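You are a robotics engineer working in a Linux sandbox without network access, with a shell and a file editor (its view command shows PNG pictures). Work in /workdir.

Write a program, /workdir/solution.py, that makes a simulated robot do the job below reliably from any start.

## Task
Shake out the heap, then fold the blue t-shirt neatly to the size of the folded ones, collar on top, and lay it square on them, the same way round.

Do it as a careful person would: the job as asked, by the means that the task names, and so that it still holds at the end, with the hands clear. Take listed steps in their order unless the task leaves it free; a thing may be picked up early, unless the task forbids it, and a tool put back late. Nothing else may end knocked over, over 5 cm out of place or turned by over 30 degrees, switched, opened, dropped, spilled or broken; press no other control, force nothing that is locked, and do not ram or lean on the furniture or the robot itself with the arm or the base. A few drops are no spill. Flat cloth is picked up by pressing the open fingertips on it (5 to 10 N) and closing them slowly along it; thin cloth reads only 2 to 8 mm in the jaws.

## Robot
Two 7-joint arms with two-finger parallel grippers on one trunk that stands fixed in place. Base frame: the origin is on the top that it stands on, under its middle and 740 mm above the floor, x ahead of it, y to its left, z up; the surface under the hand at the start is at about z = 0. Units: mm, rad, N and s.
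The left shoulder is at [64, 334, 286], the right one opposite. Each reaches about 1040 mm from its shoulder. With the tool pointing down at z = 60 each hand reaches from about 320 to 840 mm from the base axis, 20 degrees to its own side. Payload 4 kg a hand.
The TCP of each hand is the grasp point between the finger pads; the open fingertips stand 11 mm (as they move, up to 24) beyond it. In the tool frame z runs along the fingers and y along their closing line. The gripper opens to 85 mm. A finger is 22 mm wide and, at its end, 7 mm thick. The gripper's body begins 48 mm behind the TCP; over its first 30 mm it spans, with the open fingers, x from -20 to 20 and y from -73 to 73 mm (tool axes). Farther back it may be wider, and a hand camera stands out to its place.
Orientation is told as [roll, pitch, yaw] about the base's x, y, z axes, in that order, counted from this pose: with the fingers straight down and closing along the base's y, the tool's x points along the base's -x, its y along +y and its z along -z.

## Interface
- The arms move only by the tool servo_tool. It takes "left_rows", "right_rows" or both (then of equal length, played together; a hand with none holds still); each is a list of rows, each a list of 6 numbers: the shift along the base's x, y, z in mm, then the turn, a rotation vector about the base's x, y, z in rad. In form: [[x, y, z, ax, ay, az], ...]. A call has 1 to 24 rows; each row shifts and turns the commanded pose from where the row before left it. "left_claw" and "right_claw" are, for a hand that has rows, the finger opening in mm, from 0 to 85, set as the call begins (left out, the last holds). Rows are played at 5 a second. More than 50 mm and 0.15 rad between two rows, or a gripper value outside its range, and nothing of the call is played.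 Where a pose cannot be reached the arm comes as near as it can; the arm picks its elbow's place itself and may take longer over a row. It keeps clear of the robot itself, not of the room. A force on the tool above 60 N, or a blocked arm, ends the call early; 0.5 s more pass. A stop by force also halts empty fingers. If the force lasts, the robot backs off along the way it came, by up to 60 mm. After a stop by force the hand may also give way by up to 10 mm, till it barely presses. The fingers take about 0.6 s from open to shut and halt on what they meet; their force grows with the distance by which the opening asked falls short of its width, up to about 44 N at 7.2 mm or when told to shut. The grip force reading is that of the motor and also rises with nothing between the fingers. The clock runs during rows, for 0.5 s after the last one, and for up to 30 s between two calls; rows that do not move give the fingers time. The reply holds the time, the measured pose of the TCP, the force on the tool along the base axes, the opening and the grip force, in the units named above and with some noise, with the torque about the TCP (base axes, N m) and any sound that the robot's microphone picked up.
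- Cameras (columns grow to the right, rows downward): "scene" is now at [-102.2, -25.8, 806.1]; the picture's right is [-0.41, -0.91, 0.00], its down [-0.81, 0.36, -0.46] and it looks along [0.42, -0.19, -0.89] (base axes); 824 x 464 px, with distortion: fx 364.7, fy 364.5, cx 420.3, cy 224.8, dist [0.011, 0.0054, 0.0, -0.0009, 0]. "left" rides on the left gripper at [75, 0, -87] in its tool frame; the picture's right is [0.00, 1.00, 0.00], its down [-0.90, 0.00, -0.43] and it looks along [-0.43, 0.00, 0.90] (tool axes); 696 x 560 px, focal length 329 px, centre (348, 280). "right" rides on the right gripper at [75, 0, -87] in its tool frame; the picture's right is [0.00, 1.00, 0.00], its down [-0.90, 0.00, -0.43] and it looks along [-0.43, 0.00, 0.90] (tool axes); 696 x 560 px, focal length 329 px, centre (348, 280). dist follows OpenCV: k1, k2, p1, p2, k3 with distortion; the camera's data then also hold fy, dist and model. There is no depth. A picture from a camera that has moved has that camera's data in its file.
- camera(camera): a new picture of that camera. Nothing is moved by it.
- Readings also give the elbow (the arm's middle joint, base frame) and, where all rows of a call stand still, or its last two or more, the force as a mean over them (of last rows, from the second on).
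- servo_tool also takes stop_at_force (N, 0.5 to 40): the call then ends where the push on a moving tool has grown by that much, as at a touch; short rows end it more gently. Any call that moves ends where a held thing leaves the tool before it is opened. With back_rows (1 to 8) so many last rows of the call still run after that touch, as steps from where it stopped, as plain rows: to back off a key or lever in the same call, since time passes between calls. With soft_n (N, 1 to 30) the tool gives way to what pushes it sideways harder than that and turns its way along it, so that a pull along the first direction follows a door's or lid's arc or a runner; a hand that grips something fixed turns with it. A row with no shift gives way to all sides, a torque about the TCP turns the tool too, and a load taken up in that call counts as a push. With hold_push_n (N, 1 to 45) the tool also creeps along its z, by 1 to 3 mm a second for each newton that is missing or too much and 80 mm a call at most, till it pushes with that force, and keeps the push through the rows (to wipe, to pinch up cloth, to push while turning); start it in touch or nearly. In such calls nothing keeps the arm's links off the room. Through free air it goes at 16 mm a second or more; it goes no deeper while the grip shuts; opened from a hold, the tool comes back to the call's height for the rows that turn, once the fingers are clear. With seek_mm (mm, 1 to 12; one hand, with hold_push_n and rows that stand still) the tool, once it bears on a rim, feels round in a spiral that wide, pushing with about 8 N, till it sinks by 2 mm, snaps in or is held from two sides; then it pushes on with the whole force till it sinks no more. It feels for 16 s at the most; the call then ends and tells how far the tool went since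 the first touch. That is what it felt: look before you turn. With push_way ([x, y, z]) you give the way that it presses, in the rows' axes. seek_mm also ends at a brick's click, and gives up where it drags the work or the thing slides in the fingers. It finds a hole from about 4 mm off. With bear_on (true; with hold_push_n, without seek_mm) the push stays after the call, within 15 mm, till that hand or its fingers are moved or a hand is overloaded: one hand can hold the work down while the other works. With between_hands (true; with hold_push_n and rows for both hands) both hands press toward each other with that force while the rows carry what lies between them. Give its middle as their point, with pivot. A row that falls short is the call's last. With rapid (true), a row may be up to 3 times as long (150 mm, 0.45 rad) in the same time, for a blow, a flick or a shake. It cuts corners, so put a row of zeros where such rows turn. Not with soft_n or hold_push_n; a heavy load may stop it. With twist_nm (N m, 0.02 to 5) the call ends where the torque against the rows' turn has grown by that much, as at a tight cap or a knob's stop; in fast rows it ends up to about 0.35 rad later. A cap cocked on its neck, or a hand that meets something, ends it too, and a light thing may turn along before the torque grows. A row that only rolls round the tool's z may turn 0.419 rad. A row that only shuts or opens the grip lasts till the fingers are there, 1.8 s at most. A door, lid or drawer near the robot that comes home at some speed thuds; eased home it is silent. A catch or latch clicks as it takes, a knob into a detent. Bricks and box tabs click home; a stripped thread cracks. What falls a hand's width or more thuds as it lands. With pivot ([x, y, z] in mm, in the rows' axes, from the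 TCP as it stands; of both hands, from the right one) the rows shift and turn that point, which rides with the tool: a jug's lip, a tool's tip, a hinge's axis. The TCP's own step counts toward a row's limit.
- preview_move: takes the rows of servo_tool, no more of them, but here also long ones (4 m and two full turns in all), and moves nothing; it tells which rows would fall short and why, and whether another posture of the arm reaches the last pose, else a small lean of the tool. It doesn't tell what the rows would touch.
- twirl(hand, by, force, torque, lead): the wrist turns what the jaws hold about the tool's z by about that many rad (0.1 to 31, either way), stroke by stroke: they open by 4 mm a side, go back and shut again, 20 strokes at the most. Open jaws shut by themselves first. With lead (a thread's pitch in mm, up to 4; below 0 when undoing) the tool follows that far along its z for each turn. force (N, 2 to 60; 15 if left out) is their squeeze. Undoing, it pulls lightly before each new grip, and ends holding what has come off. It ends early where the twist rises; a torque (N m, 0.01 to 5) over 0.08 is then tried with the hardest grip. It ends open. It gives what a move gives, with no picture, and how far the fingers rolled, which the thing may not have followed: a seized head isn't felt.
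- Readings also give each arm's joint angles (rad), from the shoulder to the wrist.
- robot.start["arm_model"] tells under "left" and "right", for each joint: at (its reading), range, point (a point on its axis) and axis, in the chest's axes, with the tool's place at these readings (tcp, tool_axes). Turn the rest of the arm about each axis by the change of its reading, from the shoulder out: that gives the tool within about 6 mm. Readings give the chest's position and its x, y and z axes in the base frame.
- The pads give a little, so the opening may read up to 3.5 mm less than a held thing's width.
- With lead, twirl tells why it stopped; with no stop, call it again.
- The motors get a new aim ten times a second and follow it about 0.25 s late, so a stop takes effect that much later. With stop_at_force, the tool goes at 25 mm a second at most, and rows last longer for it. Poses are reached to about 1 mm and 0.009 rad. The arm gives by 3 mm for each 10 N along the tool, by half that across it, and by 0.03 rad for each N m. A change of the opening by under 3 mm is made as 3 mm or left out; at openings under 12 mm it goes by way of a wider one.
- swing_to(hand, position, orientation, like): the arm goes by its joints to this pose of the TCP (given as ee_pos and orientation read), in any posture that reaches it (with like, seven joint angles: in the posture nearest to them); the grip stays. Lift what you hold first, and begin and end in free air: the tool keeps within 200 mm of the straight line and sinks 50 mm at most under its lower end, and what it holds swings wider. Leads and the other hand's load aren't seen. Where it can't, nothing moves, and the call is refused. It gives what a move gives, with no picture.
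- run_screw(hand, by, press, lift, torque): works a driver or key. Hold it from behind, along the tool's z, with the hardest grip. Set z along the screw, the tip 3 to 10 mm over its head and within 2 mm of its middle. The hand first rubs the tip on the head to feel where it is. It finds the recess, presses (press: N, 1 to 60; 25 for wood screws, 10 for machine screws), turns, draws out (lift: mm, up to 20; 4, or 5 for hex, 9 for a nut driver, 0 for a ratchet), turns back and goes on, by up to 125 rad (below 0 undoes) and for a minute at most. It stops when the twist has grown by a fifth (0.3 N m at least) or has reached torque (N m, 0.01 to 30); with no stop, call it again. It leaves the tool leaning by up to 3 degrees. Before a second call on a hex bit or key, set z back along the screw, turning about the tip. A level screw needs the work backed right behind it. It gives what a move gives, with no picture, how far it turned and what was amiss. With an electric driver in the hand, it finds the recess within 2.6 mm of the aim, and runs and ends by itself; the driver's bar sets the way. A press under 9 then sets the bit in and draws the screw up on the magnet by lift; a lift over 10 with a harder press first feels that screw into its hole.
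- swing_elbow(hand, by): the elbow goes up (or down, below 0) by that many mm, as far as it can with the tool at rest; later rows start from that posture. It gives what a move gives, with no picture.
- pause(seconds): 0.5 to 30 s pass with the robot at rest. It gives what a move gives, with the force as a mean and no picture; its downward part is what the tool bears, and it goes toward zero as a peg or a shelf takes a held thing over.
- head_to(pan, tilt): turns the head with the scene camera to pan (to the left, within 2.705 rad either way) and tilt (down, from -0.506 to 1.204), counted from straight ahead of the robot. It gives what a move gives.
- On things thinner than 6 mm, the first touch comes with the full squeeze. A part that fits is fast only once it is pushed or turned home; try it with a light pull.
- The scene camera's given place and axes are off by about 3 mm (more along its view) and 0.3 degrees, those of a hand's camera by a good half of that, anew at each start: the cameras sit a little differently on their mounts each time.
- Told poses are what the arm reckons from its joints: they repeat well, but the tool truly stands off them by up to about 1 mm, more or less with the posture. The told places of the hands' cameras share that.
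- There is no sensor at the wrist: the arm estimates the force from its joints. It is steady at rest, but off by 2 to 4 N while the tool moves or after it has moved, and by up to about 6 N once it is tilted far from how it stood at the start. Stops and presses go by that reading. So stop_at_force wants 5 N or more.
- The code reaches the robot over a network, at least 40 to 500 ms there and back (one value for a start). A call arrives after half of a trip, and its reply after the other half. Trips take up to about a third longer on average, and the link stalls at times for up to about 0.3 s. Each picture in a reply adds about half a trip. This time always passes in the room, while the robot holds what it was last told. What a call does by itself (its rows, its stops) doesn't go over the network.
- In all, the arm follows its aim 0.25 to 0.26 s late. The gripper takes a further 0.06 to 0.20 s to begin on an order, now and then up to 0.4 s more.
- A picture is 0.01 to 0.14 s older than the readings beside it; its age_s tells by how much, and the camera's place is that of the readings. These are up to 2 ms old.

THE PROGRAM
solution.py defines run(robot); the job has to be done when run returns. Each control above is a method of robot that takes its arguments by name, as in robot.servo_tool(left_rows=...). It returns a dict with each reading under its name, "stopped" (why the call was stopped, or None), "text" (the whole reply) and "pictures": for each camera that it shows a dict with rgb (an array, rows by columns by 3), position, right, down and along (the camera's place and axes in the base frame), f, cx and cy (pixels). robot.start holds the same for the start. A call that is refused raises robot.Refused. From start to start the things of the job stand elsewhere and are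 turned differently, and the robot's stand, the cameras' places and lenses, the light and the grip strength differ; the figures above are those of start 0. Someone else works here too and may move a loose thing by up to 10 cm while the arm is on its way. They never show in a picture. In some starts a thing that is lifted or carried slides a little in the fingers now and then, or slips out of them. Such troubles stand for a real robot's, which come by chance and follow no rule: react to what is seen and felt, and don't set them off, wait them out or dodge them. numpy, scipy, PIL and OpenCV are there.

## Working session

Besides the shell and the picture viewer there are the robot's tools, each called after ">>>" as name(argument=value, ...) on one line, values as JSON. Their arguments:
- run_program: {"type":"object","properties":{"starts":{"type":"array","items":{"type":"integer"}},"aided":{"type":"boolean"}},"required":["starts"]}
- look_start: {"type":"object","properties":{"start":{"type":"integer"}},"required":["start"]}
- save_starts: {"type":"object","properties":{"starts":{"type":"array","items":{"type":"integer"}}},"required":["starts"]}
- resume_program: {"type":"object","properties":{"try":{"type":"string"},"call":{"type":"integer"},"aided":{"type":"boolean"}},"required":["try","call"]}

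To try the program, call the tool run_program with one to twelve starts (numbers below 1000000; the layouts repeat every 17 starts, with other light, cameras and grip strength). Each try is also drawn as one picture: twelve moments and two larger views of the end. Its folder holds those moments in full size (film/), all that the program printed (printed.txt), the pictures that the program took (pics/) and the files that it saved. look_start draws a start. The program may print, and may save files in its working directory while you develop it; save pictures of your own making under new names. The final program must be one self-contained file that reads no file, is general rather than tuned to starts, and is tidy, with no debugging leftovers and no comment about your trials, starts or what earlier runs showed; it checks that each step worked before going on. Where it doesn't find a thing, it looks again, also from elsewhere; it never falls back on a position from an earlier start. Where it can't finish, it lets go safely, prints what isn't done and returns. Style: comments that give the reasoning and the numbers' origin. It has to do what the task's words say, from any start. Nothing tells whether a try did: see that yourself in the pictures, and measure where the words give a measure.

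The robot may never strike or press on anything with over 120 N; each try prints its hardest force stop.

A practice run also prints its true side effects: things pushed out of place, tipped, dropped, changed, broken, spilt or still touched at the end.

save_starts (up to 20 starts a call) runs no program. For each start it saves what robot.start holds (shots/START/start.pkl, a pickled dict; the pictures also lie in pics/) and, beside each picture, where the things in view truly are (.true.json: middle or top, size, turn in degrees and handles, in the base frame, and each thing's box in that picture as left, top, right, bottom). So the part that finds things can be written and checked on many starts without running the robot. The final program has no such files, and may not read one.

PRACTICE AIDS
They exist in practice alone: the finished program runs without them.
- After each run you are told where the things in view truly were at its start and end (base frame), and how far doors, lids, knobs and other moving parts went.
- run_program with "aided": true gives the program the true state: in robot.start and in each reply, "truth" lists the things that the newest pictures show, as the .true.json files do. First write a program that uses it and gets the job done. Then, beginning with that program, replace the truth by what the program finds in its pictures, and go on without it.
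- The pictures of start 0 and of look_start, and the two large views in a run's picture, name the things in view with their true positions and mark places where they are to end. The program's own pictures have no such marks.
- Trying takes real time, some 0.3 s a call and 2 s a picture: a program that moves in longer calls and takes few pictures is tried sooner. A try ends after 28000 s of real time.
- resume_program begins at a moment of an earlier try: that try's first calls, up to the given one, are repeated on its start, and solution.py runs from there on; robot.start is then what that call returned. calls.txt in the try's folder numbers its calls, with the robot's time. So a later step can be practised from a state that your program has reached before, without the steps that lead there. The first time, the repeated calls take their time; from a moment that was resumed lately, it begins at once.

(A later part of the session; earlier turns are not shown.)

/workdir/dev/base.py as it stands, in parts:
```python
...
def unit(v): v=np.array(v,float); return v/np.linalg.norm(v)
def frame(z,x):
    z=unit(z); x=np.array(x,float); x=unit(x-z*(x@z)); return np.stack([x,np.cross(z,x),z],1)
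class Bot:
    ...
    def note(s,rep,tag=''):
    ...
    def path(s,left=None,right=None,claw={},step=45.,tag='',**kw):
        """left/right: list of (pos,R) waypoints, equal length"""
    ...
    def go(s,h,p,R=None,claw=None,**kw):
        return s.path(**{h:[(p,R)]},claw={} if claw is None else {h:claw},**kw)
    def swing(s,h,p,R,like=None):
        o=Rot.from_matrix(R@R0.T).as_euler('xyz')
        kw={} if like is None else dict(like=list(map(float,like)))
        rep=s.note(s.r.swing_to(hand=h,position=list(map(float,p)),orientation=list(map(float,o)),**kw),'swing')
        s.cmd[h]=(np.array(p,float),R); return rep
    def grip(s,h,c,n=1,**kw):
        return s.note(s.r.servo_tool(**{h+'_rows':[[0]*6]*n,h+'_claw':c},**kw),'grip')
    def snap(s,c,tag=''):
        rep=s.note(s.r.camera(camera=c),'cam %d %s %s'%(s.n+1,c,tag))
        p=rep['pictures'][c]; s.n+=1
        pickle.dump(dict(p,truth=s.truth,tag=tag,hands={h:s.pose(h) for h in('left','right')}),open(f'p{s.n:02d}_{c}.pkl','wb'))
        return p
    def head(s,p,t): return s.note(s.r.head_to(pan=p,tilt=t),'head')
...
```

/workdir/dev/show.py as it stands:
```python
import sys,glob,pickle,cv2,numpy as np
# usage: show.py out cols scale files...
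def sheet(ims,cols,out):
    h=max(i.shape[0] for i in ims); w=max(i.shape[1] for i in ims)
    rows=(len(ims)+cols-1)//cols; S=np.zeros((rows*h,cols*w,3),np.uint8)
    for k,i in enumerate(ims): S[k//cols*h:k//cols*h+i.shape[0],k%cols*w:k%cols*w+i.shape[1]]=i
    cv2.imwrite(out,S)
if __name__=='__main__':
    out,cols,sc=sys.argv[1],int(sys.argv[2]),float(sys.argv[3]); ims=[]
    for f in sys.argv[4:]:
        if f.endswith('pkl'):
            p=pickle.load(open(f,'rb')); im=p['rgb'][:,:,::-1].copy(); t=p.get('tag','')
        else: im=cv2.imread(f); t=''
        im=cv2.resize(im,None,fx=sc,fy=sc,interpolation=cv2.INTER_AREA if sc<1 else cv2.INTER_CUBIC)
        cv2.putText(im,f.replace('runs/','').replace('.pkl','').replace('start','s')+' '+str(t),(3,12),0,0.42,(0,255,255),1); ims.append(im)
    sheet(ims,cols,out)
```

View /tmp/a.png

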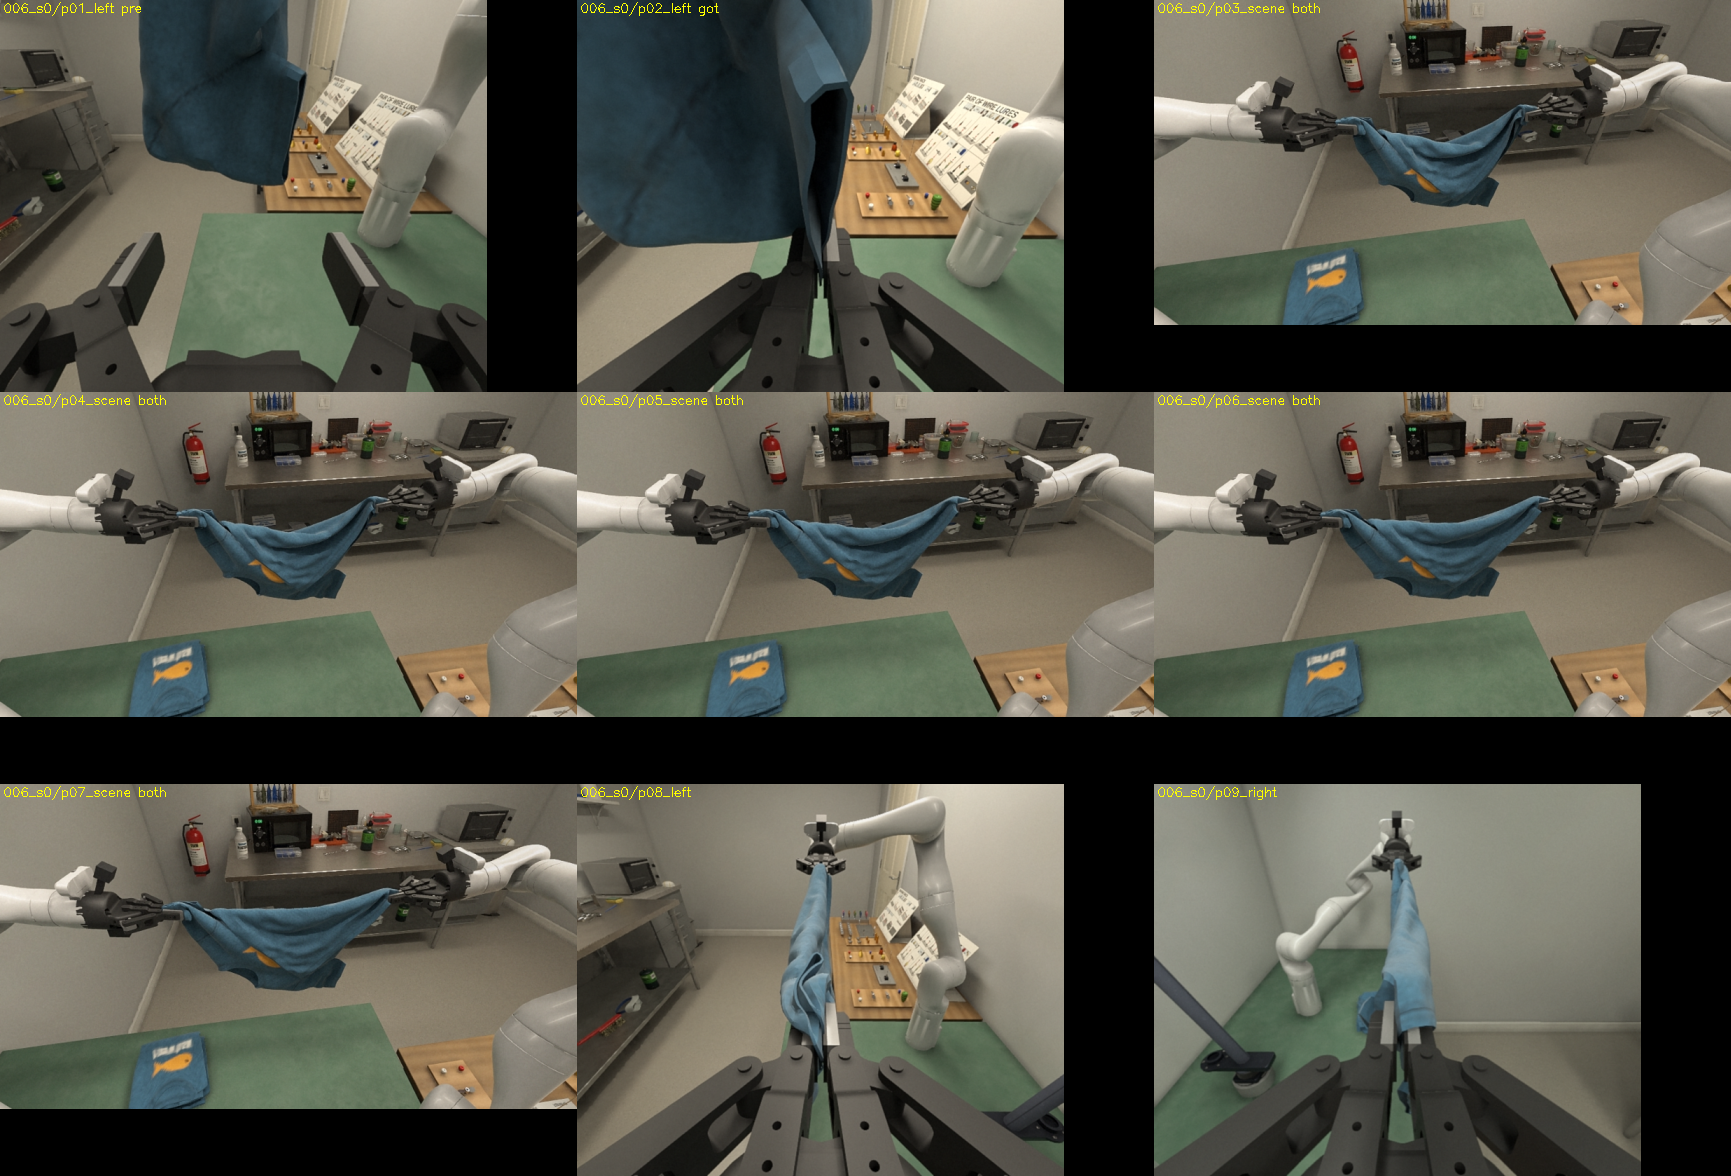

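```bash
cd /workdir; cat > dev/e5.py <<'E'
def run(robot):
    b=Bot(robot)
    RH={'left':frame([0.45,-0.87,-0.2],[0,0,1]),'right':frame([0.45,0.87,-0.2],[0,0,1])}
    RG={'left':frame([0,-1,-0.15],[0,0,1]),'right':frame([0,1,-0.15],[0,0,1])}
    b.path(left=[([410,-60,820],RH['left'])],right=[([420,-300,450],RG['right'])])
    b.grip('right',85)
    b.go('right',[420,-400,450])
    b.snap('scene','hangS'); b.snap('right','hangS')
    def take(free,k):
        C=np.array(b.truth['own_corners']); P=C[k]+[0,0,12]
        b.go(free,P-130*RG[free][:,2],RG[free],claw=85)
        b.snap(free,'pre')
        C=np.array(b.truth['own_corners']); P=C[k]+[0,0,12]
        b.go(free,P+0*RG[free][:,2])
        b.grip(free,0)
        b.snap(free,'got')
        assert b.last[free+'_opening']>0.5
    take('right',3)
    RL=frame([0,-1,-1],[0,0,1]); RR=frame([0,1,-1],[0,0,1])
    b.path(left=[([480,50,500],RL)],right=[([480,-370,500],RR)])
    b.snap('scene','both')
    b.path(left=[([480,65,500],RL)],right=[([480,-385,500],RR)])
    b.snap('scene','both')
E
cat dev/base.py dev/e5.py > solution.py; tail -1 runs/006_start0/calls.txt
```

```text
39 68.2 s camera
```

>>> resume_program(try="runs/006_start0", call=39, aided=true)

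```text
start 0: the program ran to its end; ended at 86 s after 14 calls; force stops 0; side effects: shop tee is still touched; picture: runs/007_start0/film.png
truly, at the start (base frame, mm): blue t-shirt middle [231.0, -206.0, 36.0], its own corners (two of the hem, then the upper outer ends) [[226.0, -132.0, 1.0], [256.0, -178.0, 2.0], [241.0, -306.0, 1.0], [162.0, -161.0, 5.0]], the middle of its top edge [223.0, -239.0, 52.0], 17% lying open; white bead middle [245.0, -540.0, 23.0], turned 90.0 degrees; red bead middle [245.0, -600.0, 23.0], turned 90.0 degrees; lure propeller middle [183.0, -570.0, 26.0], turned 90.0 degrees; lure parts board middle [150.0, -570.0, 14.0], turned 90.0 degrees; striped lure body middle [57.0, -540.0, 36.0], turned 90.0 degrees
truly, at the end (base frame, mm): blue t-shirt middle [488.0, -173.0, 375.0], its own corners (two of the hem, then the upper outer ends) [[478.0, -348.0, 157.0], [511.0, -29.0, 158.0], [480.0, 67.0, 479.0], [480.0, -392.0, 488.0]], the middle of its top edge [480.0, -179.0, 370.0], 17% lying open
```

```bash
cd /workdir; cut -c1-170 runs/007_start0/log.txt | tail -42; python3 dev/show.py /tmp/a.png 3 0.7 runs/007_start0/p*.pkl
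```

```text
     right [420.2, -300.3, 449.4] [0.002, 1.424, -1.574] F [-4.2, -0.4, 0.8] open 3.1 31.4 [-1.182, 0.606, -0.824, 1.655, -0.853, 1.693, 2.072]
     truth [[410.0, -279.0, 427.0], [374.0, -127.0, 495.0], [415.0, -70.0, 802.0], [359.0, -101.0, 349.0]] [470.0, -67.0, 590.0] 0.13
grip t 72.4 real 110 stop None
     left [409.8, -59.6, 819.5] [-0.003, 1.366, 2.044] F [4.2, 1.5, -0.2] open 2.3 44.4 [2.189, -0.284, 1.058, 1.042, 0.134, 0.862, 0.145]
     right [420.2, -300.7, 449.8] [0.004, 1.422, -1.567] F [-3.9, -0.2, 0.5] open 85.0 0.1 [-1.178, 0.607, -0.824, 1.648, -0.85, 1.696, 2.07]
     truth [[450.0, -308.0, 417.0], [396.0, -148.0, 493.0], [415.0, -69.0, 801.0], [380.0, -129.0, 347.0]] [454.0, -37.0, 591.0] 0.13
 t 73.9 real 117 stop None
     left [409.9, -59.5, 819.4] [-0.002, 1.367, 2.046] F [4.2, 1.6, -0.3] open 2.3 44.2 [2.189, -0.284, 1.058, 1.042, 0.134, 0.862, 0.145]
     right [419.8, -400.6, 450.2] [0.003, 1.422, -1.569] F [-3.8, 0.3, 0.7] open 85.0 0.0 [-1.232, 0.733, -0.773, 1.403, -0.756, 1.892, 2.005]
     truth [[483.0, -69.0, 311.0], [455.0, -132.0, 485.0], [415.0, -69.0, 801.0], [406.0, -120.0, 344.0]] [403.0, -19.0, 595.0] 0.1
cam 1 scene hangS t None real 120 stop None
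     truth [[504.0, -80.0, 310.0], [494.0, -139.0, 489.0], [415.0, -69.0, 801.0], [443.0, -159.0, 348.0]] [406.0, -42.0, 589.0] 0.09
cam 2 right hangS t None real 122 stop None
     truth [[479.0, -126.0, 312.0], [494.0, -125.0, 487.0], [415.0, -69.0, 801.0], [441.0, -157.0, 347.0]] [406.0, -43.0, 589.0] 0.08
 t 76.5 real 130 stop None
     left [409.7, -59.7, 819.4] [-0.005, 1.367, 2.044] F [4.4, 0.8, -0.3] open 2.3 43.5 [2.189, -0.284, 1.058, 1.042, 0.134, 0.862, 0.145]
     right [440.5, -285.9, 378.2] [0.004, 1.422, -1.565] F [-3.6, -1.8, 0.5] open 85.0 0.1 [-1.094, 0.735, -0.791, 1.714, -0.792, 1.538, 2.183]
     truth [[470.0, -115.0, 310.0], [473.0, -141.0, 487.0], [415.0, -69.0, 801.0], [415.0, -142.0, 345.0]] [415.0, -31.0, 591.0] 0.08
cam 3 right pre t None real 132 stop None
     truth [[472.0, -128.0, 311.0], [474.0, -148.0, 488.0], [415.0, -69.0, 801.0], [420.0, -150.0, 345.0]] [416.0, -34.0, 590.0] 0.08
 t 78.5 real 139 stop None
     left [409.7, -59.8, 819.5] [-0.005, 1.367, 2.044] F [4.5, 0.9, -0.3] open 2.3 43.7 [2.189, -0.284, 1.058, 1.042, 0.134, 0.862, 0.145]
     right [420.3, -150.1, 357.5] [0.009, 1.424, -1.56] F [-4.3, -2.1, -1.7] open 85.0 0.0 [-0.937, 0.679, -0.88, 2.004, -0.99, 1.203, 2.334]
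     truth [[475.0, -115.0, 310.0], [476.0, -141.0, 487.0], [415.0, -70.0, 801.0], [419.0, -144.0, 345.0]] [415.0, -32.0, 591.0] 0.08
grip t 80.5 real 147 stop None
     left [409.8, -59.6, 819.5] [-0.003, 1.367, 2.044] F [4.4, 0.8, -0.4] open 2.3 43.4 [2.189, -0.284, 1.058, 1.042, 0.134, 0.862, 0.145]
     right [420.1, -150.3, 357.0] [0.011, 1.422, -1.562] F [-4.1, -2.3, -1.5] open 2.7 43.9 [-0.939, 0.677, -0.88, 2.007, -0.991, 1.201, 2.337]
     truth [[473.0, -114.0, 310.0], [474.0, -137.0, 486.0], [415.0, -69.0, 801.0], [420.0, -148.0, 343.0]] [411.0, -32.0, 591.0] 0.08
cam 4 right got t None real 149 stop None
     truth [[473.0, -116.0, 310.0], [474.0, -139.0, 486.0], [415.0, -69.0, 801.0], [420.0, -148.0, 343.0]] [410.0, -32.0, 591.0] 0.08
 t 83.5 real 167 stop None
     left [480.3, 50.3, 499.6] [-0.002, 0.786, 1.571] F [2.3, 1.0, -0.4] open 2.3 43.8 [2.498, -0.745, 1.363, 1.246, 0.295, 1.333, 0.686]
     right [480.7, -371.4, 500.1] [-0.002, 0.787, -1.579] F [-2.3, -2.0, -1.4] open 2.7 44.0 [-0.894, 0.534, -0.719, 0.927, -0.457, 1.944, 1.641]
     truth [[486.0, -352.0, 156.0], [520.0, -29.0, 153.0], [480.0, 52.0, 478.0], [480.0, -378.0, 488.0]] [474.0, -179.0, 356.0] 0.19
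cam 5 scene both t None real 169 stop None
     truth [[472.0, -352.0, 157.0], [507.0, -30.0, 152.0], [480.0, 52.0, 479.0], [480.0, -377.0, 488.0]] [480.0, -179.0, 356.0] 0.17
 t 85.0 real 174 stop None
     left [480.1, 65.3, 499.9] [-0.003, 0.787, 1.571] F [2.5, 0.9, 0.2] open 2.3 43.8 [2.457, -0.754, 1.344, 1.255, 0.29, 1.347, 0.7]
     right [480.3, -385.4, 500.7] [0.0, 0.786, -1.576] F [-1.1, -1.1, 0.6] open 2.7 43.8 [-0.901, 0.555, -0.714, 0.89, -0.449, 1.976, 1.649]
     truth [[485.0, -350.0, 157.0], [517.0, -30.0, 159.0], [480.0, 67.0, 479.0], [479.0, -392.0, 489.0]] [481.0, -179.0, 371.0] 0.17
cam 6 scene both t None real 177 stop None
     truth [[483.0, -349.0, 156.0], [511.0, -29.0, 158.0], [480.0, 67.0, 479.0], [480.0, -392.0, 488.0]] [479.0, -179.0, 370.0] 0.17
```

View /tmp/a.png

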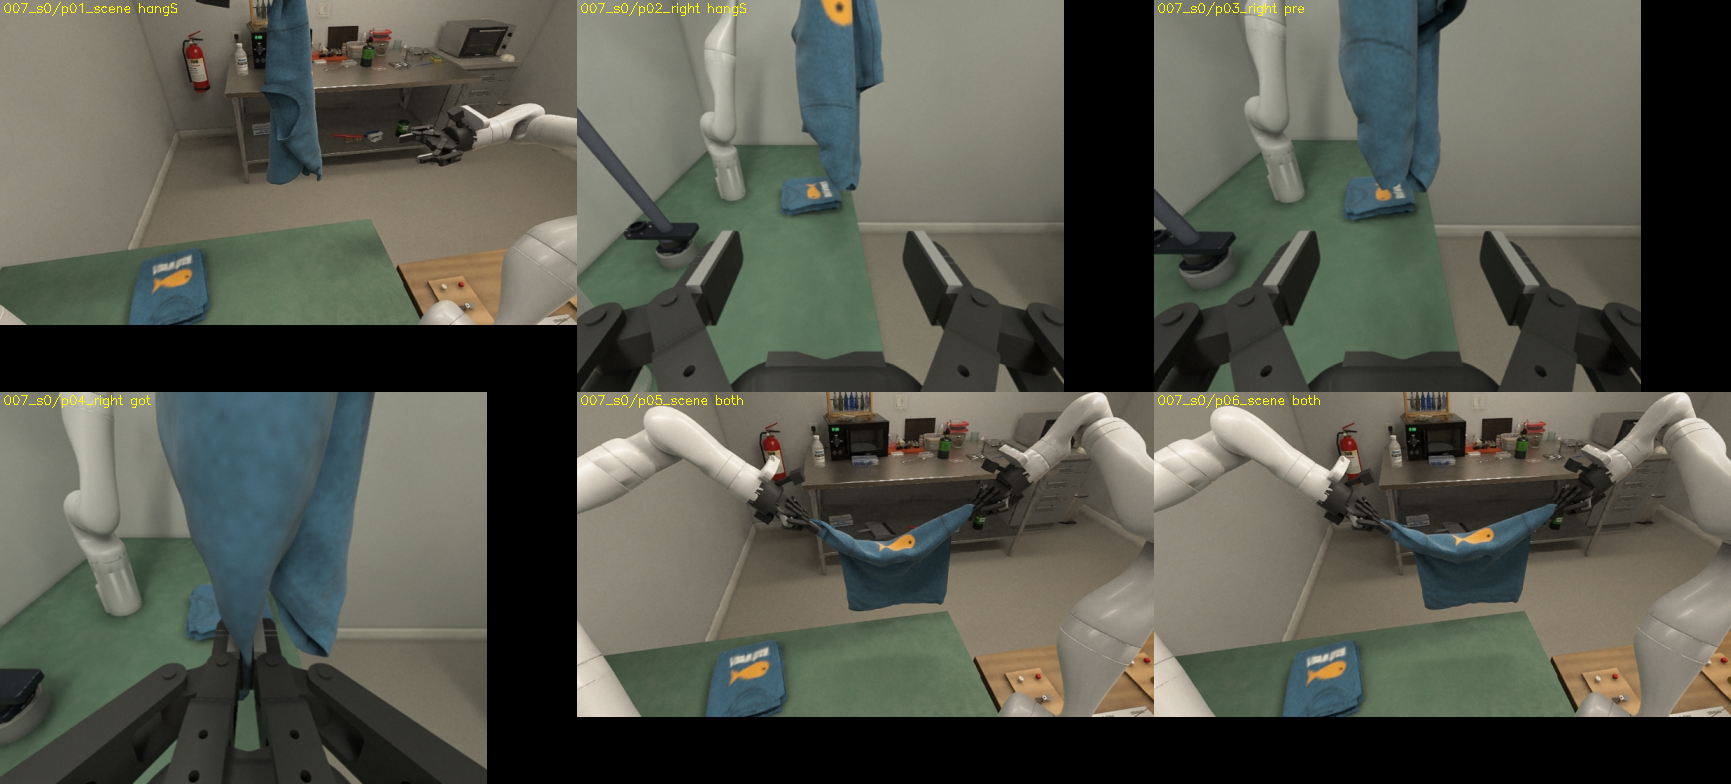

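```bash
cd /workdir; cat >> dev/base.py <<'E'
def down(az,tilt=0.,lean=None):
    """tool down, camera (tool x) toward azimuth az (deg); tilt>0 moves the wrist away from the camera side"""
    a=np.radians(az); t=np.radians(tilt); c=np.array([np.cos(a),np.sin(a),0])
    return frame(np.sin(t)*c+[0,0,-np.cos(t)],c)
def pinch(b,T,op=40,push=6,z0=22):
    """T: hand->(xy,R)"""
    b.path(**{h:[([*p[:2],70],R),([*p[:2],z0],R)] for h,(p,R) in T.items()},claw={h:op for h in T},tag='above')
    rows={h+'_rows':[[0]*6]*5 for h in T}
    b.note(b.r.servo_tool(**rows,hold_push_n=push),'press')
    b.note(b.r.servo_tool(**rows,**{h+'_claw':0 for h in T},hold_push_n=push),'close')
E
cat > dev/e6.py <<'E'
def run(robot):
    b=Bot(robot)
    RL=frame([0,-1,-1],[0,0,1]); RR=frame([0,1,-1],[0,0,1])
    RL2=frame([-.3,-.5,-1],[0,-1,0]); RR2=frame([-.8,.4,-1],[0,1,0])
    b.path(left=[([520,70,400],RL),([520,70,320],RL),([260,70,40],RL2)],right=[([520,-390,400],RR),([520,-390,320],RR),([260,-390,40],RR2)])
    b.path(left=[([260,70,45],RL2)],right=[([260,-390,45],RR2)],claw={'left':50,'right':50})
    b.path(left=[([300,110,150],RL2),([420,300,300],down(-90,20))],right=[([320,-420,150],RR2),([480,-520,300],down(90,20))])
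    b.head(-0.3,1.05)
    b.snap('scene','laid')
    C=np.array(b.truth['own_corners'])[:2]; C=C[np.argsort(-C[:,1])]
    u=unit(C[1]-C[0]); v=np.array([u[1],-u[0],0]); v*=-np.sign(v[0])
    pl=C[0]+15*u+20*v; pr=C[1]-15*u+20*v
    az=np.degrees(np.arctan2(u[1],u[0]))
    pinch(b,{'left':(pl,down(az,15)),'right':(pr,down(az+180,15))})
    b.snap('left','pinch'); b.snap('right','pinch')
    b.path(left=[([500,-10,100],None),([450,-10,300],down(-90,30)),([450,-10,480],down(-90,45))],right=[([500,-300,100],None),([450,-300,300],down(90,30)),([450,-300,480],down(90,45))])
    b.head(-0.15,0.65)
    b.snap('scene','hem up')
E
cat dev/base.py dev/e6.py > solution.py; tail -1 runs/007_start0/calls.txt
```

```text
53 85.3 s camera
```

>>> resume_program(try="runs/007_start0", call=53, aided=true)

```text
start 0: the program ran to its end; ended at 109 s after 13 calls; force stops 0; side effects: none; picture: runs/008_start0/film.png
truly, at the start (base frame, mm): blue t-shirt middle [231.0, -206.0, 36.0], its own corners (two of the hem, then the upper outer ends) [[226.0, -132.0, 1.0], [256.0, -178.0, 2.0], [241.0, -306.0, 1.0], [162.0, -161.0, 5.0]], the middle of its top edge [223.0, -239.0, 52.0], 17% lying open; white bead middle [245.0, -540.0, 23.0], turned 90.0 degrees; red bead middle [245.0, -600.0, 23.0], turned 90.0 degrees; lure propeller middle [183.0, -570.0, 26.0], turned 90.0 degrees; lure parts board middle [150.0, -570.0, 14.0], turned 90.0 degrees; striped lure body middle [57.0, -540.0, 36.0], turned 90.0 degrees
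truly, at the end (base frame, mm): blue t-shirt middle [381.0, -168.0, 7.0], its own corners (two of the hem, then the upper outer ends) [[540.0, -356.0, 2.0], [582.0, -34.0, -57.0], [263.0, 93.0, 1.0], [244.0, -397.0, 2.0]], the middle of its top edge [355.0, -173.0, 2.0], 64% lying open
```

```bash
cd /workdir; cut -c1-170 runs/008_start0/log.txt | tail -52; python3 dev/show.py /tmp/a.png 2 0.9 runs/008_start0/p*.pkl
```

```text
     left [480.2, 65.3, 499.8] [-0.004, 0.787, 1.571] F [2.6, 0.9, 0.0] open 2.3 44.0 [2.459, -0.754, 1.344, 1.255, 0.29, 1.347, 0.7]
     right [480.8, -385.5, 500.4] [-0.002, 0.787, -1.572] F [-1.7, -1.4, -0.6] open 2.7 43.9 [-0.897, 0.559, -0.714, 0.885, -0.447, 1.979, 1.651]
     truth [[483.0, -349.0, 156.0], [511.0, -29.0, 158.0], [480.0, 67.0, 479.0], [480.0, -392.0, 488.0]] [479.0, -179.0, 370.0] 0.17
 t 89.0 real 108 stop None
     left [259.5, 71.1, 39.5] [0.325, 0.422, 1.708] F [2.0, 1.0, 0.6] open 2.3 43.1 [2.855, -0.934, 2.201, 2.347, 0.761, 0.269, 0.33]
     right [259.8, -390.4, 39.7] [-0.695, 0.236, -1.763] F [-0.2, -0.1, -0.8] open 2.7 43.6 [-0.616, 0.874, -0.339, 1.97, 0.166, 1.065, 1.623]
     truth [[540.0, -356.0, 2.0], [583.0, -34.0, -56.0], [253.0, 79.0, 21.0], [255.0, -402.0, 34.0]] [355.0, -173.0, 2.0] 0.63
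 t 90.5 real 114 stop None
     left [259.8, 70.5, 45.0] [0.323, 0.423, 1.709] F [2.8, 1.7, 1.8] open 49.5 0.0 [2.841, -0.929, 2.176, 2.346, 0.749, 0.29, 0.33]
     right [259.7, -390.3, 45.1] [-0.695, 0.237, -1.761] F [0.0, 1.3, -0.3] open 50.3 0.0 [-0.618, 0.862, -0.344, 1.97, 0.162, 1.079, 1.625]
     truth [[540.0, -356.0, 2.0], [582.0, -34.0, -57.0], [271.0, 85.0, 24.0], [244.0, -397.0, 2.0]] [355.0, -173.0, 2.0] 0.64
 t 93.4 real 121 stop None
     left [419.8, 300.4, 300.1] [0.002, 0.351, 1.569] F [1.7, 0.2, 0.0] open 49.5 0.1 [1.936, -0.799, 1.354, 1.777, 0.494, 1.368, 0.939]
     right [480.4, -520.8, 299.9] [0.003, 0.353, -1.567] F [0.5, 0.6, 2.1] open 50.3 0.0 [-0.897, 0.564, -0.499, 1.243, -0.059, 1.545, 2.026]
     truth [[540.0, -356.0, 2.0], [582.0, -34.0, -57.0], [263.0, 93.0, 1.0], [244.0, -397.0, 2.0]] [355.0, -173.0, 2.0] 0.64
head t 95.0 real 122 stop None
     left [419.8, 300.1, 300.0] [0.002, 0.349, 1.569] F [1.7, 0.2, -0.1] open 49.5 0.1 [1.937, -0.798, 1.356, 1.777, 0.494, 1.368, 0.937]
     right [480.1, -520.8, 299.8] [0.003, 0.353, -1.567] F [0.5, 0.5, 2.2] open 50.3 0.1 [-0.897, 0.564, -0.499, 1.244, -0.059, 1.545, 2.025]
     truth [[540.0, -356.0, 2.0], [582.0, -34.0, -57.0], [263.0, 93.0, 1.0], [244.0, -397.0, 2.0]] [355.0, -173.0, 2.0] 0.64
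cam 1 scene laid t None real 123 stop None
     truth [[540.0, -356.0, 2.0], [582.0, -34.0, -57.0], [263.0, 93.0, 1.0], [244.0, -397.0, 2.0]] [355.0, -173.0, 2.0] 0.64
above t 99.0 real 126 stop None
     left [553.8, -28.4, 81.1] [0.007, 0.266, 1.447] F [2.7, 2.2, 1.2] open 41.0 0.1 [3.06, -1.353, 1.653, 1.347, 1.218, 1.306, 0.461]
     right [521.6, -339.2, 69.6] [-0.002, 0.267, -1.702] F [0.3, -1.4, 0.9] open 40.6 0.1 [-0.468, 0.726, -0.408, 1.778, 0.0, 0.688, 1.593]
     >> left hand out of reach, approached as far as the arm can: row 10 (row 10: joint 1 at its end (1 is at the shoulder); short by 22.0 mm and 0.017 rad)
     truth [[540.0, -356.0, 2.0], [582.0, -34.0, -57.0], [263.0, 93.0, 1.0], [244.0, -397.0, 2.0]] [355.0, -173.0, 2.0] 0.64
     SHORT left 62.06183098997193
     SHORT right 47.60817272879742
press t 100.7 real 127 stop None
     left [554.5, -28.7, 75.5] [0.007, 0.265, 1.455] F [0.3, 1.0, -0.7] open 41.0 0.1 [3.061, -1.36, 1.66, 1.347, 1.223, 1.295, 0.454]
     right [522.1, -337.0, 62.7] [0.0, 0.268, -1.702] F [-0.2, -1.2, 0.5] open 40.6 0.1 [-0.461, 0.738, -0.407, 1.782, 0.002, 0.668, 1.59]
     >> left hand out of reach, approached as far as the arm can: row 5 (row 5: joint 1 at its end (1 is at the shoulder); short by 0.0 mm and 0.0 rad)
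     truth [[540.0, -356.0, 2.0], [582.0, -34.0, -57.0], [263.0, 93.0, 1.0], [244.0, -397.0, 2.0]] [355.0, -173.0, 2.0] 0.64
close t 102.5 real 129 stop None
     left [555.8, -28.3, 72.3] [-0.002, 0.267, 1.454] F [1.7, 1.4, 0.5] open 0.0 29.0 [3.056, -1.41, 1.59, 1.358, 1.3, 1.342, 0.428]
     right [522.5, -335.8, 59.8] [-0.002, 0.26, -1.702] F [1.1, -1.4, 1.4] open 0.0 30.3 [-0.447, 0.744, -0.398, 1.782, 0.009, 0.663, 1.58]
     >> left hand out of reach, approached as far as the arm can: row 3 (row 3: joint 1 at its end (1 is at the shoulder); short by 0.0 mm and 0.0 rad)
     truth [[540.0, -356.0, 2.0], [582.0, -34.0, -57.0], [263.0, 93.0, 1.0], [244.0, -397.0, 2.0]] [355.0, -173.0, 2.0] 0.64
cam 2 left pinch t None real 130 stop None
     truth [[540.0, -356.0, 2.0], [582.0, -34.0, -57.0], [263.0, 93.0, 1.0], [244.0, -397.0, 2.0]] [355.0, -173.0, 2.0] 0.64
cam 3 right pinch t None real 131 stop None
     truth [[540.0, -356.0, 2.0], [582.0, -34.0, -57.0], [263.0, 93.0, 1.0], [244.0, -397.0, 2.0]] [355.0, -173.0, 2.0] 0.64
 t 107.1 real 134 stop None
     left [448.7, -11.6, 479.7] [0.002, 0.782, 1.562] F [1.9, 1.6, -0.4] open 0.0 29.9 [2.777, -1.028, 0.955, 1.353, 0.881, 1.442, 0.195]
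     right [449.6, -300.7, 479.7] [0.009, 0.787, -1.564] F [-1.1, -1.8, -1.0] open 0.0 29.8 [-0.916, 0.361, -0.712, 1.243, -0.546, 1.778, 1.719]
     truth [[540.0, -356.0, 2.0], [582.0, -34.0, -57.0], [263.0, 93.0, 1.0], [244.0, -397.0, 2.0]] [355.0, -173.0, 2.0] 0.64
head t 108.7 real 136 stop None
     left [448.7, -11.6, 479.6] [0.002, 0.782, 1.562] F [1.8, 1.7, -0.5] open 0.0 29.2 [2.777, -1.028, 0.955, 1.353, 0.881, 1.443, 0.195]
     right [449.6, -300.7, 479.7] [0.009, 0.787, -1.564] F [-1.2, -1.9, -1.0] open 0.0 30.1 [-0.916, 0.361, -0.712, 1.243, -0.546, 1.777, 1.719]
     truth [[540.0, -356.0, 2.0], [582.0, -34.0, -57.0], [263.0, 93.0, 1.0], [244.0, -397.0, 2.0]] [355.0, -173.0, 2.0] 0.64
cam 4 scene hem up t None real 137 stop None
     truth [[540.0, -356.0, 2.0], [582.0, -34.0, -57.0], [263.0, 93.0, 1.0], [244.0, -397.0, 2.0]] [355.0, -173.0, 2.0] 0.64
```

View /tmp/a.png

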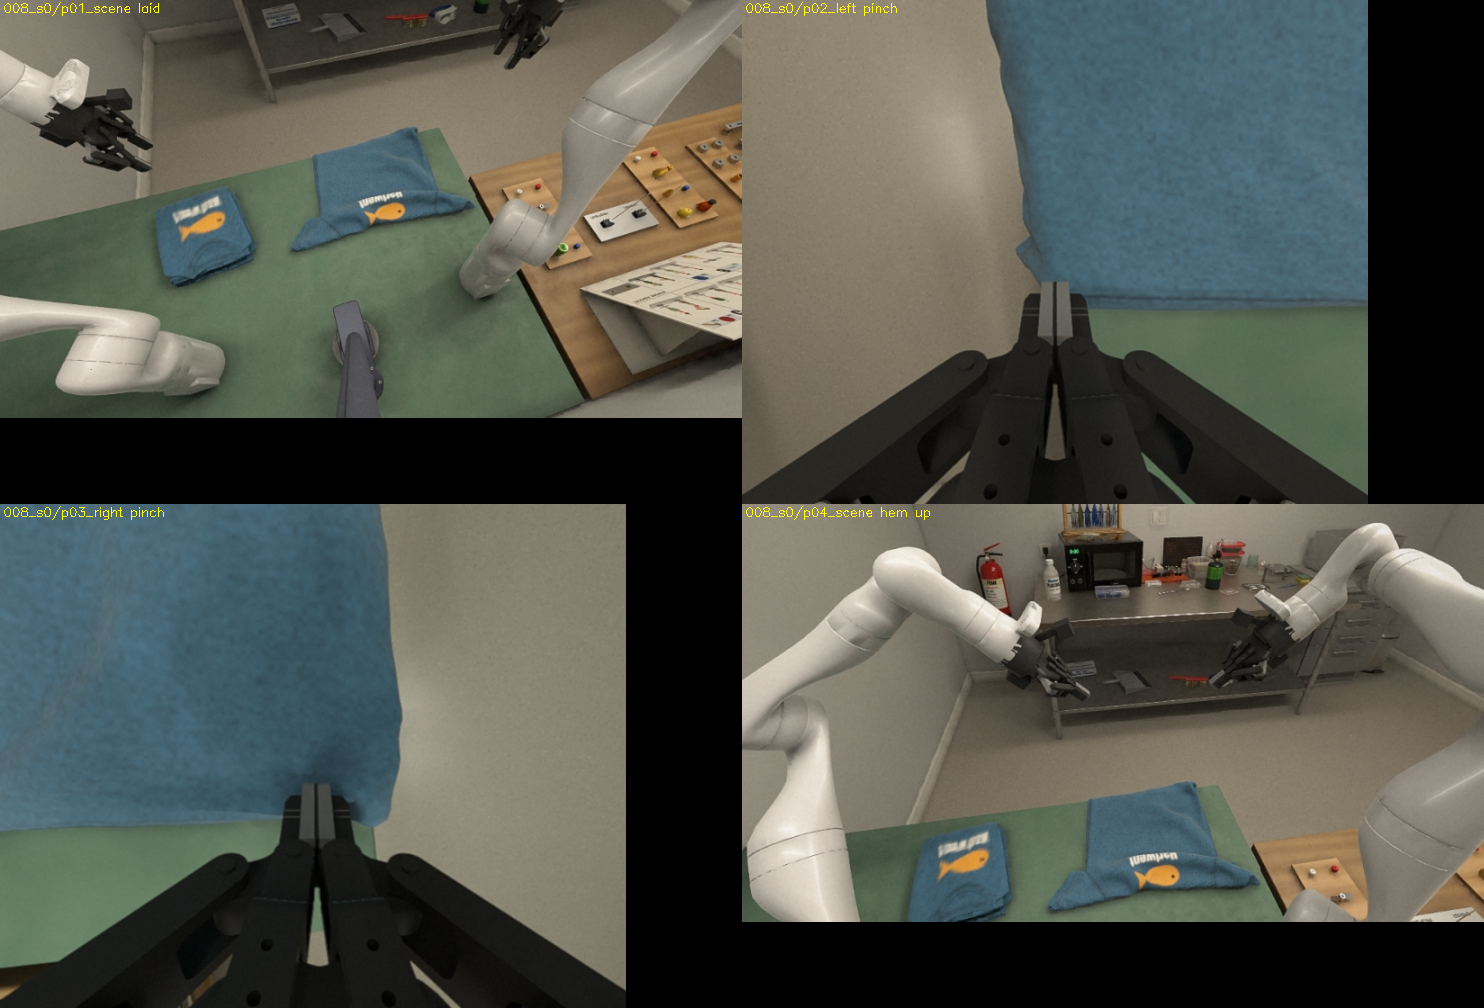

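```bash
cd /workdir; cat > dev/e7.py <<'E'
LIKE=[-0.5,0.5,-0.5,1.5,-0.3,1.3,1.6]
def run(robot):
    b=Bot(robot)
    RL=frame([0,-1,-1],[0,0,1]); RR=frame([0,1,-1],[0,0,1])
    RL2=frame([-.3,-.5,-1],[0,-1,0]); RR2=frame([-.8,.4,-1],[0,1,0])
    b.path(left=[([470,70,400],RL),([470,70,320],RL),([210,70,50],RL2)],right=[([470,-390,400],RR),([470,-390,320],RR),([210,-390,50],RR2)])
    b.path(left=[([210,70,55],RL2)],right=[([210,-390,55],RR2)],claw={'left':50,'right':50})
    b.path(left=[([300,110,150],RL2),([420,300,300],down(-90,20))],right=[([320,-420,150],RR2),([480,-520,300],down(90,20))])
    b.swing('left',[450,200,300],down(-90,20),LIKE)
    b.head(-0.3,1.05)
    b.snap('scene','laid')
    C=np.array(b.truth['own_corners'])[:2]; C=C[np.argsort(-C[:,1])]
    u=unit(C[1]-C[0]); v=np.array([u[1],-u[0],0]); v*=-np.sign(v[0])
    pl=C[0]+15*u+25*v; pr=C[1]-15*u+25*v
    az=np.degrees(np.arctan2(u[1],u[0]))
    pinch(b,{'left':(pl,down(az,15)),'right':(pr,down(az+180,15))})
    b.snap('left','pinch'); b.snap('right','pinch')
    assert b.last['left_opening']>0.5 and b.last['right_opening']>0.5
    b.path(left=[([480,-15,100],None),([450,-15,300],down(-90,30)),([450,-15,480],down(-90,45))],right=[([480,-305,100],None),([450,-305,300],down(90,30)),([450,-305,480],down(90,45))])
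    b.head(-0.15,0.65)
    b.snap('scene','hem up')
E
cat dev/base.py dev/e7.py > solution.py
```

```text
(no output)
```

>>> resume_program(try="runs/007_start0", call=53, aided=true)

```text
start 0: the program ran to its end; ended at 120 s after 14 calls; force stops 0; side effects: shop tee is still touched; picture: runs/009_start0/film.png
truly, at the start (base frame, mm): blue t-shirt middle [231.0, -206.0, 36.0], its own corners (two of the hem, then the upper outer ends) [[226.0, -132.0, 1.0], [256.0, -178.0, 2.0], [241.0, -306.0, 1.0], [162.0, -161.0, 5.0]], the middle of its top edge [223.0, -239.0, 52.0], 17% lying open; white bead middle [245.0, -540.0, 23.0], turned 90.0 degrees; red bead middle [245.0, -600.0, 23.0], turned 90.0 degrees; lure propeller middle [183.0, -570.0, 26.0], turned 90.0 degrees; lure parts board middle [150.0, -570.0, 14.0], turned 90.0 degrees; striped lure body middle [57.0, -540.0, 36.0], turned 90.0 degrees
truly, at the end (base frame, mm): blue t-shirt middle [445.0, -131.0, 274.0], its own corners (two of the hem, then the upper outer ends) [[457.0, -303.0, 442.0], [454.0, -26.0, 432.0], [482.0, -5.0, 136.0], [465.0, -314.0, 106.0]], the middle of its top edge [405.0, -76.0, 73.0], 11% lying open
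```

```bash
cd /workdir; cut -c1-170 runs/009_start0/log.txt | tail -34; python3 dev/show.py /tmp/a.png 2 0.8 runs/009_start0/p*.pkl
```

```text
     truth [[468.0, -339.0, 2.0], [500.0, -39.0, 2.0], [215.0, 85.0, 3.0], [203.0, -402.0, 2.0]] [296.0, -177.0, 2.0] 0.59
head t 102.1 real 42 stop None
     left [449.9, 200.1, 300.6] [-0.002, 0.349, 1.573] F [2.8, 1.5, 0.4] open 49.5 0.0 [-0.333, 0.264, -0.501, 1.672, -0.236, 1.19, 1.503]
     right [479.7, -520.2, 299.5] [0.002, 0.351, -1.576] F [-0.2, -1.0, 0.3] open 50.3 0.1 [-0.904, 0.564, -0.511, 1.25, -0.052, 1.539, 2.012]
     truth [[468.0, -339.0, 2.0], [500.0, -39.0, 2.0], [215.0, 85.0, 3.0], [203.0, -402.0, 2.0]] [296.0, -177.0, 2.0] 0.59
cam 1 scene laid t None real 44 stop None
     truth [[468.0, -339.0, 2.0], [500.0, -39.0, 2.0], [215.0, 85.0, 3.0], [203.0, -402.0, 2.0]] [296.0, -177.0, 2.0] 0.59
above t 105.9 real 52 stop None
     left [474.8, -52.4, 27.8] [-0.006, 0.267, 1.464] F [1.7, 1.4, 11.0] open 37.1 1.7 [0.407, 0.885, -0.354, 1.581, 0.079, 0.572, 0.995]
     right [445.8, -321.8, 26.1] [0.005, 0.261, -1.675] F [0.5, -0.5, 13.6] open 41.0 1.8 [-0.482, 0.724, -0.412, 2.065, 0.017, 0.407, 1.613]
     truth [[468.0, -340.0, 1.0], [504.0, -39.0, 1.0], [215.0, 85.0, 3.0], [203.0, -402.0, 2.0]] [296.0, -178.0, 2.0] 0.59
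     SHORT left 6.040978420998086
press t 107.7 real 62 stop None
     left [474.4, -51.6, 27.8] [-0.002, 0.267, 1.465] F [1.4, 0.4, 6.3] open 40.2 0.8 [0.403, 0.885, -0.356, 1.581, 0.079, 0.574, 0.997]
     right [444.6, -322.3, 26.5] [0.005, 0.263, -1.675] F [0.6, 1.0, 5.0] open 40.2 0.5 [-0.49, 0.723, -0.417, 2.068, 0.017, 0.407, 1.616]
     truth [[468.0, -340.0, 1.0], [505.0, -39.0, 1.0], [215.0, 85.0, 3.0], [203.0, -402.0, 2.0]] [296.0, -178.0, 2.0] 0.59
close t 114.3 real 112 stop None
     left [474.4, -51.6, 29.5] [-0.004, 0.265, 1.464] F [1.0, 1.4, 6.2] open 4.7 43.9 [0.405, 0.88, -0.356, 1.583, 0.079, 0.576, 0.995]
     right [445.0, -322.9, 28.5] [-0.002, 0.262, -1.674] F [-0.3, -0.6, 7.2] open 3.9 10.9 [-0.489, 0.721, -0.417, 2.059, 0.021, 0.424, 1.614]
     truth [[452.0, -339.0, 1.0], [496.0, -42.0, 2.0], [214.0, 86.0, 4.0], [203.0, -402.0, 3.0]] [297.0, -177.0, 2.0] 0.58
cam 2 left pinch t None real 116 stop None
     truth [[452.0, -339.0, 1.0], [496.0, -42.0, 2.0], [214.0, 86.0, 4.0], [203.0, -402.0, 3.0]] [297.0, -177.0, 2.0] 0.58
cam 3 right pinch t None real 121 stop None
     truth [[452.0, -339.0, 1.0], [496.0, -42.0, 2.0], [214.0, 86.0, 4.0], [203.0, -402.0, 3.0]] [297.0, -177.0, 2.0] 0.58
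 t 118.1 real 146 stop None
     left [448.3, -13.1, 477.3] [0.0, 0.78, 1.562] F [1.8, 1.7, 0.0] open 4.7 43.6 [-0.213, 0.307, -0.749, 1.318, -0.503, 1.246, 1.185]
     right [449.1, -305.6, 478.5] [0.007, 0.782, -1.571] F [-1.0, -1.8, -0.8] open 3.9 9.8 [-0.932, 0.365, -0.726, 1.241, -0.534, 1.777, 1.714]
     truth [[457.0, -303.0, 442.0], [453.0, -26.0, 432.0], [500.0, -18.0, 138.0], [469.0, -317.0, 108.0]] [416.0, -80.0, 73.0] 0.11
head t 119.7 real 153 stop None
     left [449.0, -13.4, 477.2] [0.0, 0.78, 1.569] F [1.3, 1.0, -0.6] open 4.7 43.7 [-0.213, 0.305, -0.749, 1.319, -0.503, 1.241, 1.182]
     right [448.8, -305.7, 478.6] [0.004, 0.785, -1.571] F [-0.6, -1.8, -0.9] open 3.9 9.7 [-0.934, 0.367, -0.728, 1.241, -0.536, 1.778, 1.716]
     truth [[457.0, -303.0, 442.0], [454.0, -26.0, 432.0], [464.0, 4.0, 137.0], [442.0, -314.0, 105.0]] [394.0, -78.0, 74.0] 0.12
cam 4 scene hem up t None real 156 stop None
     truth [[457.0, -303.0, 442.0], [454.0, -26.0, 432.0], [477.0, -3.0, 136.0], [452.0, -314.0, 105.0]] [397.0, -77.0, 74.0] 0.12
```

View /tmp/a.png

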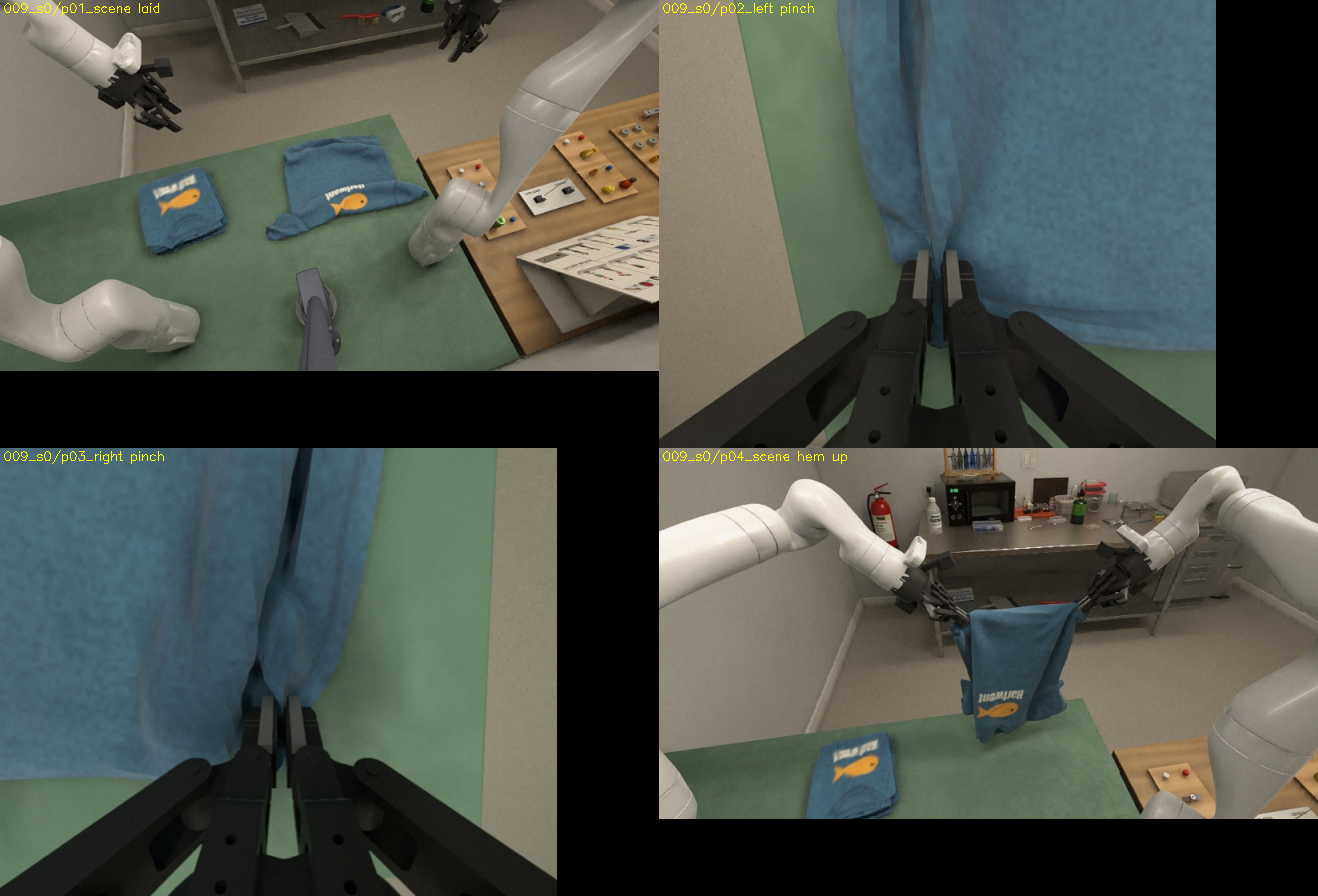

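```bash
cd /workdir; cat > dev/e8.py <<'E'
def run(robot):
    b=Bot(robot)
    b.path(left=[([450,-15,480],None)],right=[([450,-305,480],None)],claw={'left':0,'right':0})
    for k in range(1,7):
        b.path(left=[([450,-15+6*k,480],None)],right=[([450,-305-6*k,480],None)])
        b.snap('scene','st%d'%k)
        if b.last['left_ft_force'][1]-b.last['right_ft_force'][1]<-8: break
    z=[0]*6
    rows=[[60,0,0,0,0,0],[-120,0,0,0,0,0],[120,0,0,0,0,0],[-120,0,0,0,0,0],[60,0,0,0,0,0]]
    b.note(robot.servo_tool(left_rows=rows,right_rows=rows,rapid=True),'shake')
    b.snap('scene','shaken');b.snap('left');b.snap('right')
E
cat dev/base.py dev/e8.py > solution.py; tail -1 runs/009_start0/calls.txt
```

```text
67 120.0 s camera
```

>>> resume_program(try="runs/009_start0", call=67, aided=true)

```text
start 0: the program ran to its end; ended at 133 s after 15 calls; force stops 0; side effects: shop tee is still touched; picture: runs/010_start0/film.png
truly, at the start (base frame, mm): blue t-shirt middle [231.0, -206.0, 36.0], its own corners (two of the hem, then the upper outer ends) [[226.0, -132.0, 1.0], [256.0, -178.0, 2.0], [241.0, -306.0, 1.0], [162.0, -161.0, 5.0]], the middle of its top edge [223.0, -239.0, 52.0], 17% lying open; white bead middle [245.0, -540.0, 23.0], turned 90.0 degrees; red bead middle [245.0, -600.0, 23.0], turned 90.0 degrees; lure propeller middle [183.0, -570.0, 26.0], turned 90.0 degrees; lure parts board middle [150.0, -570.0, 14.0], turned 90.0 degrees; striped lure body middle [57.0, -540.0, 36.0], turned 90.0 degrees
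truly, at the end (base frame, mm): blue t-shirt middle [442.0, -122.0, 279.0], its own corners (two of the hem, then the upper outer ends) [[456.0, -329.0, 442.0], [448.0, -2.0, 436.0], [460.0, 34.0, 137.0], [466.0, -289.0, 104.0]], the middle of its top edge [433.0, -64.0, 75.0], 12% lying open
```

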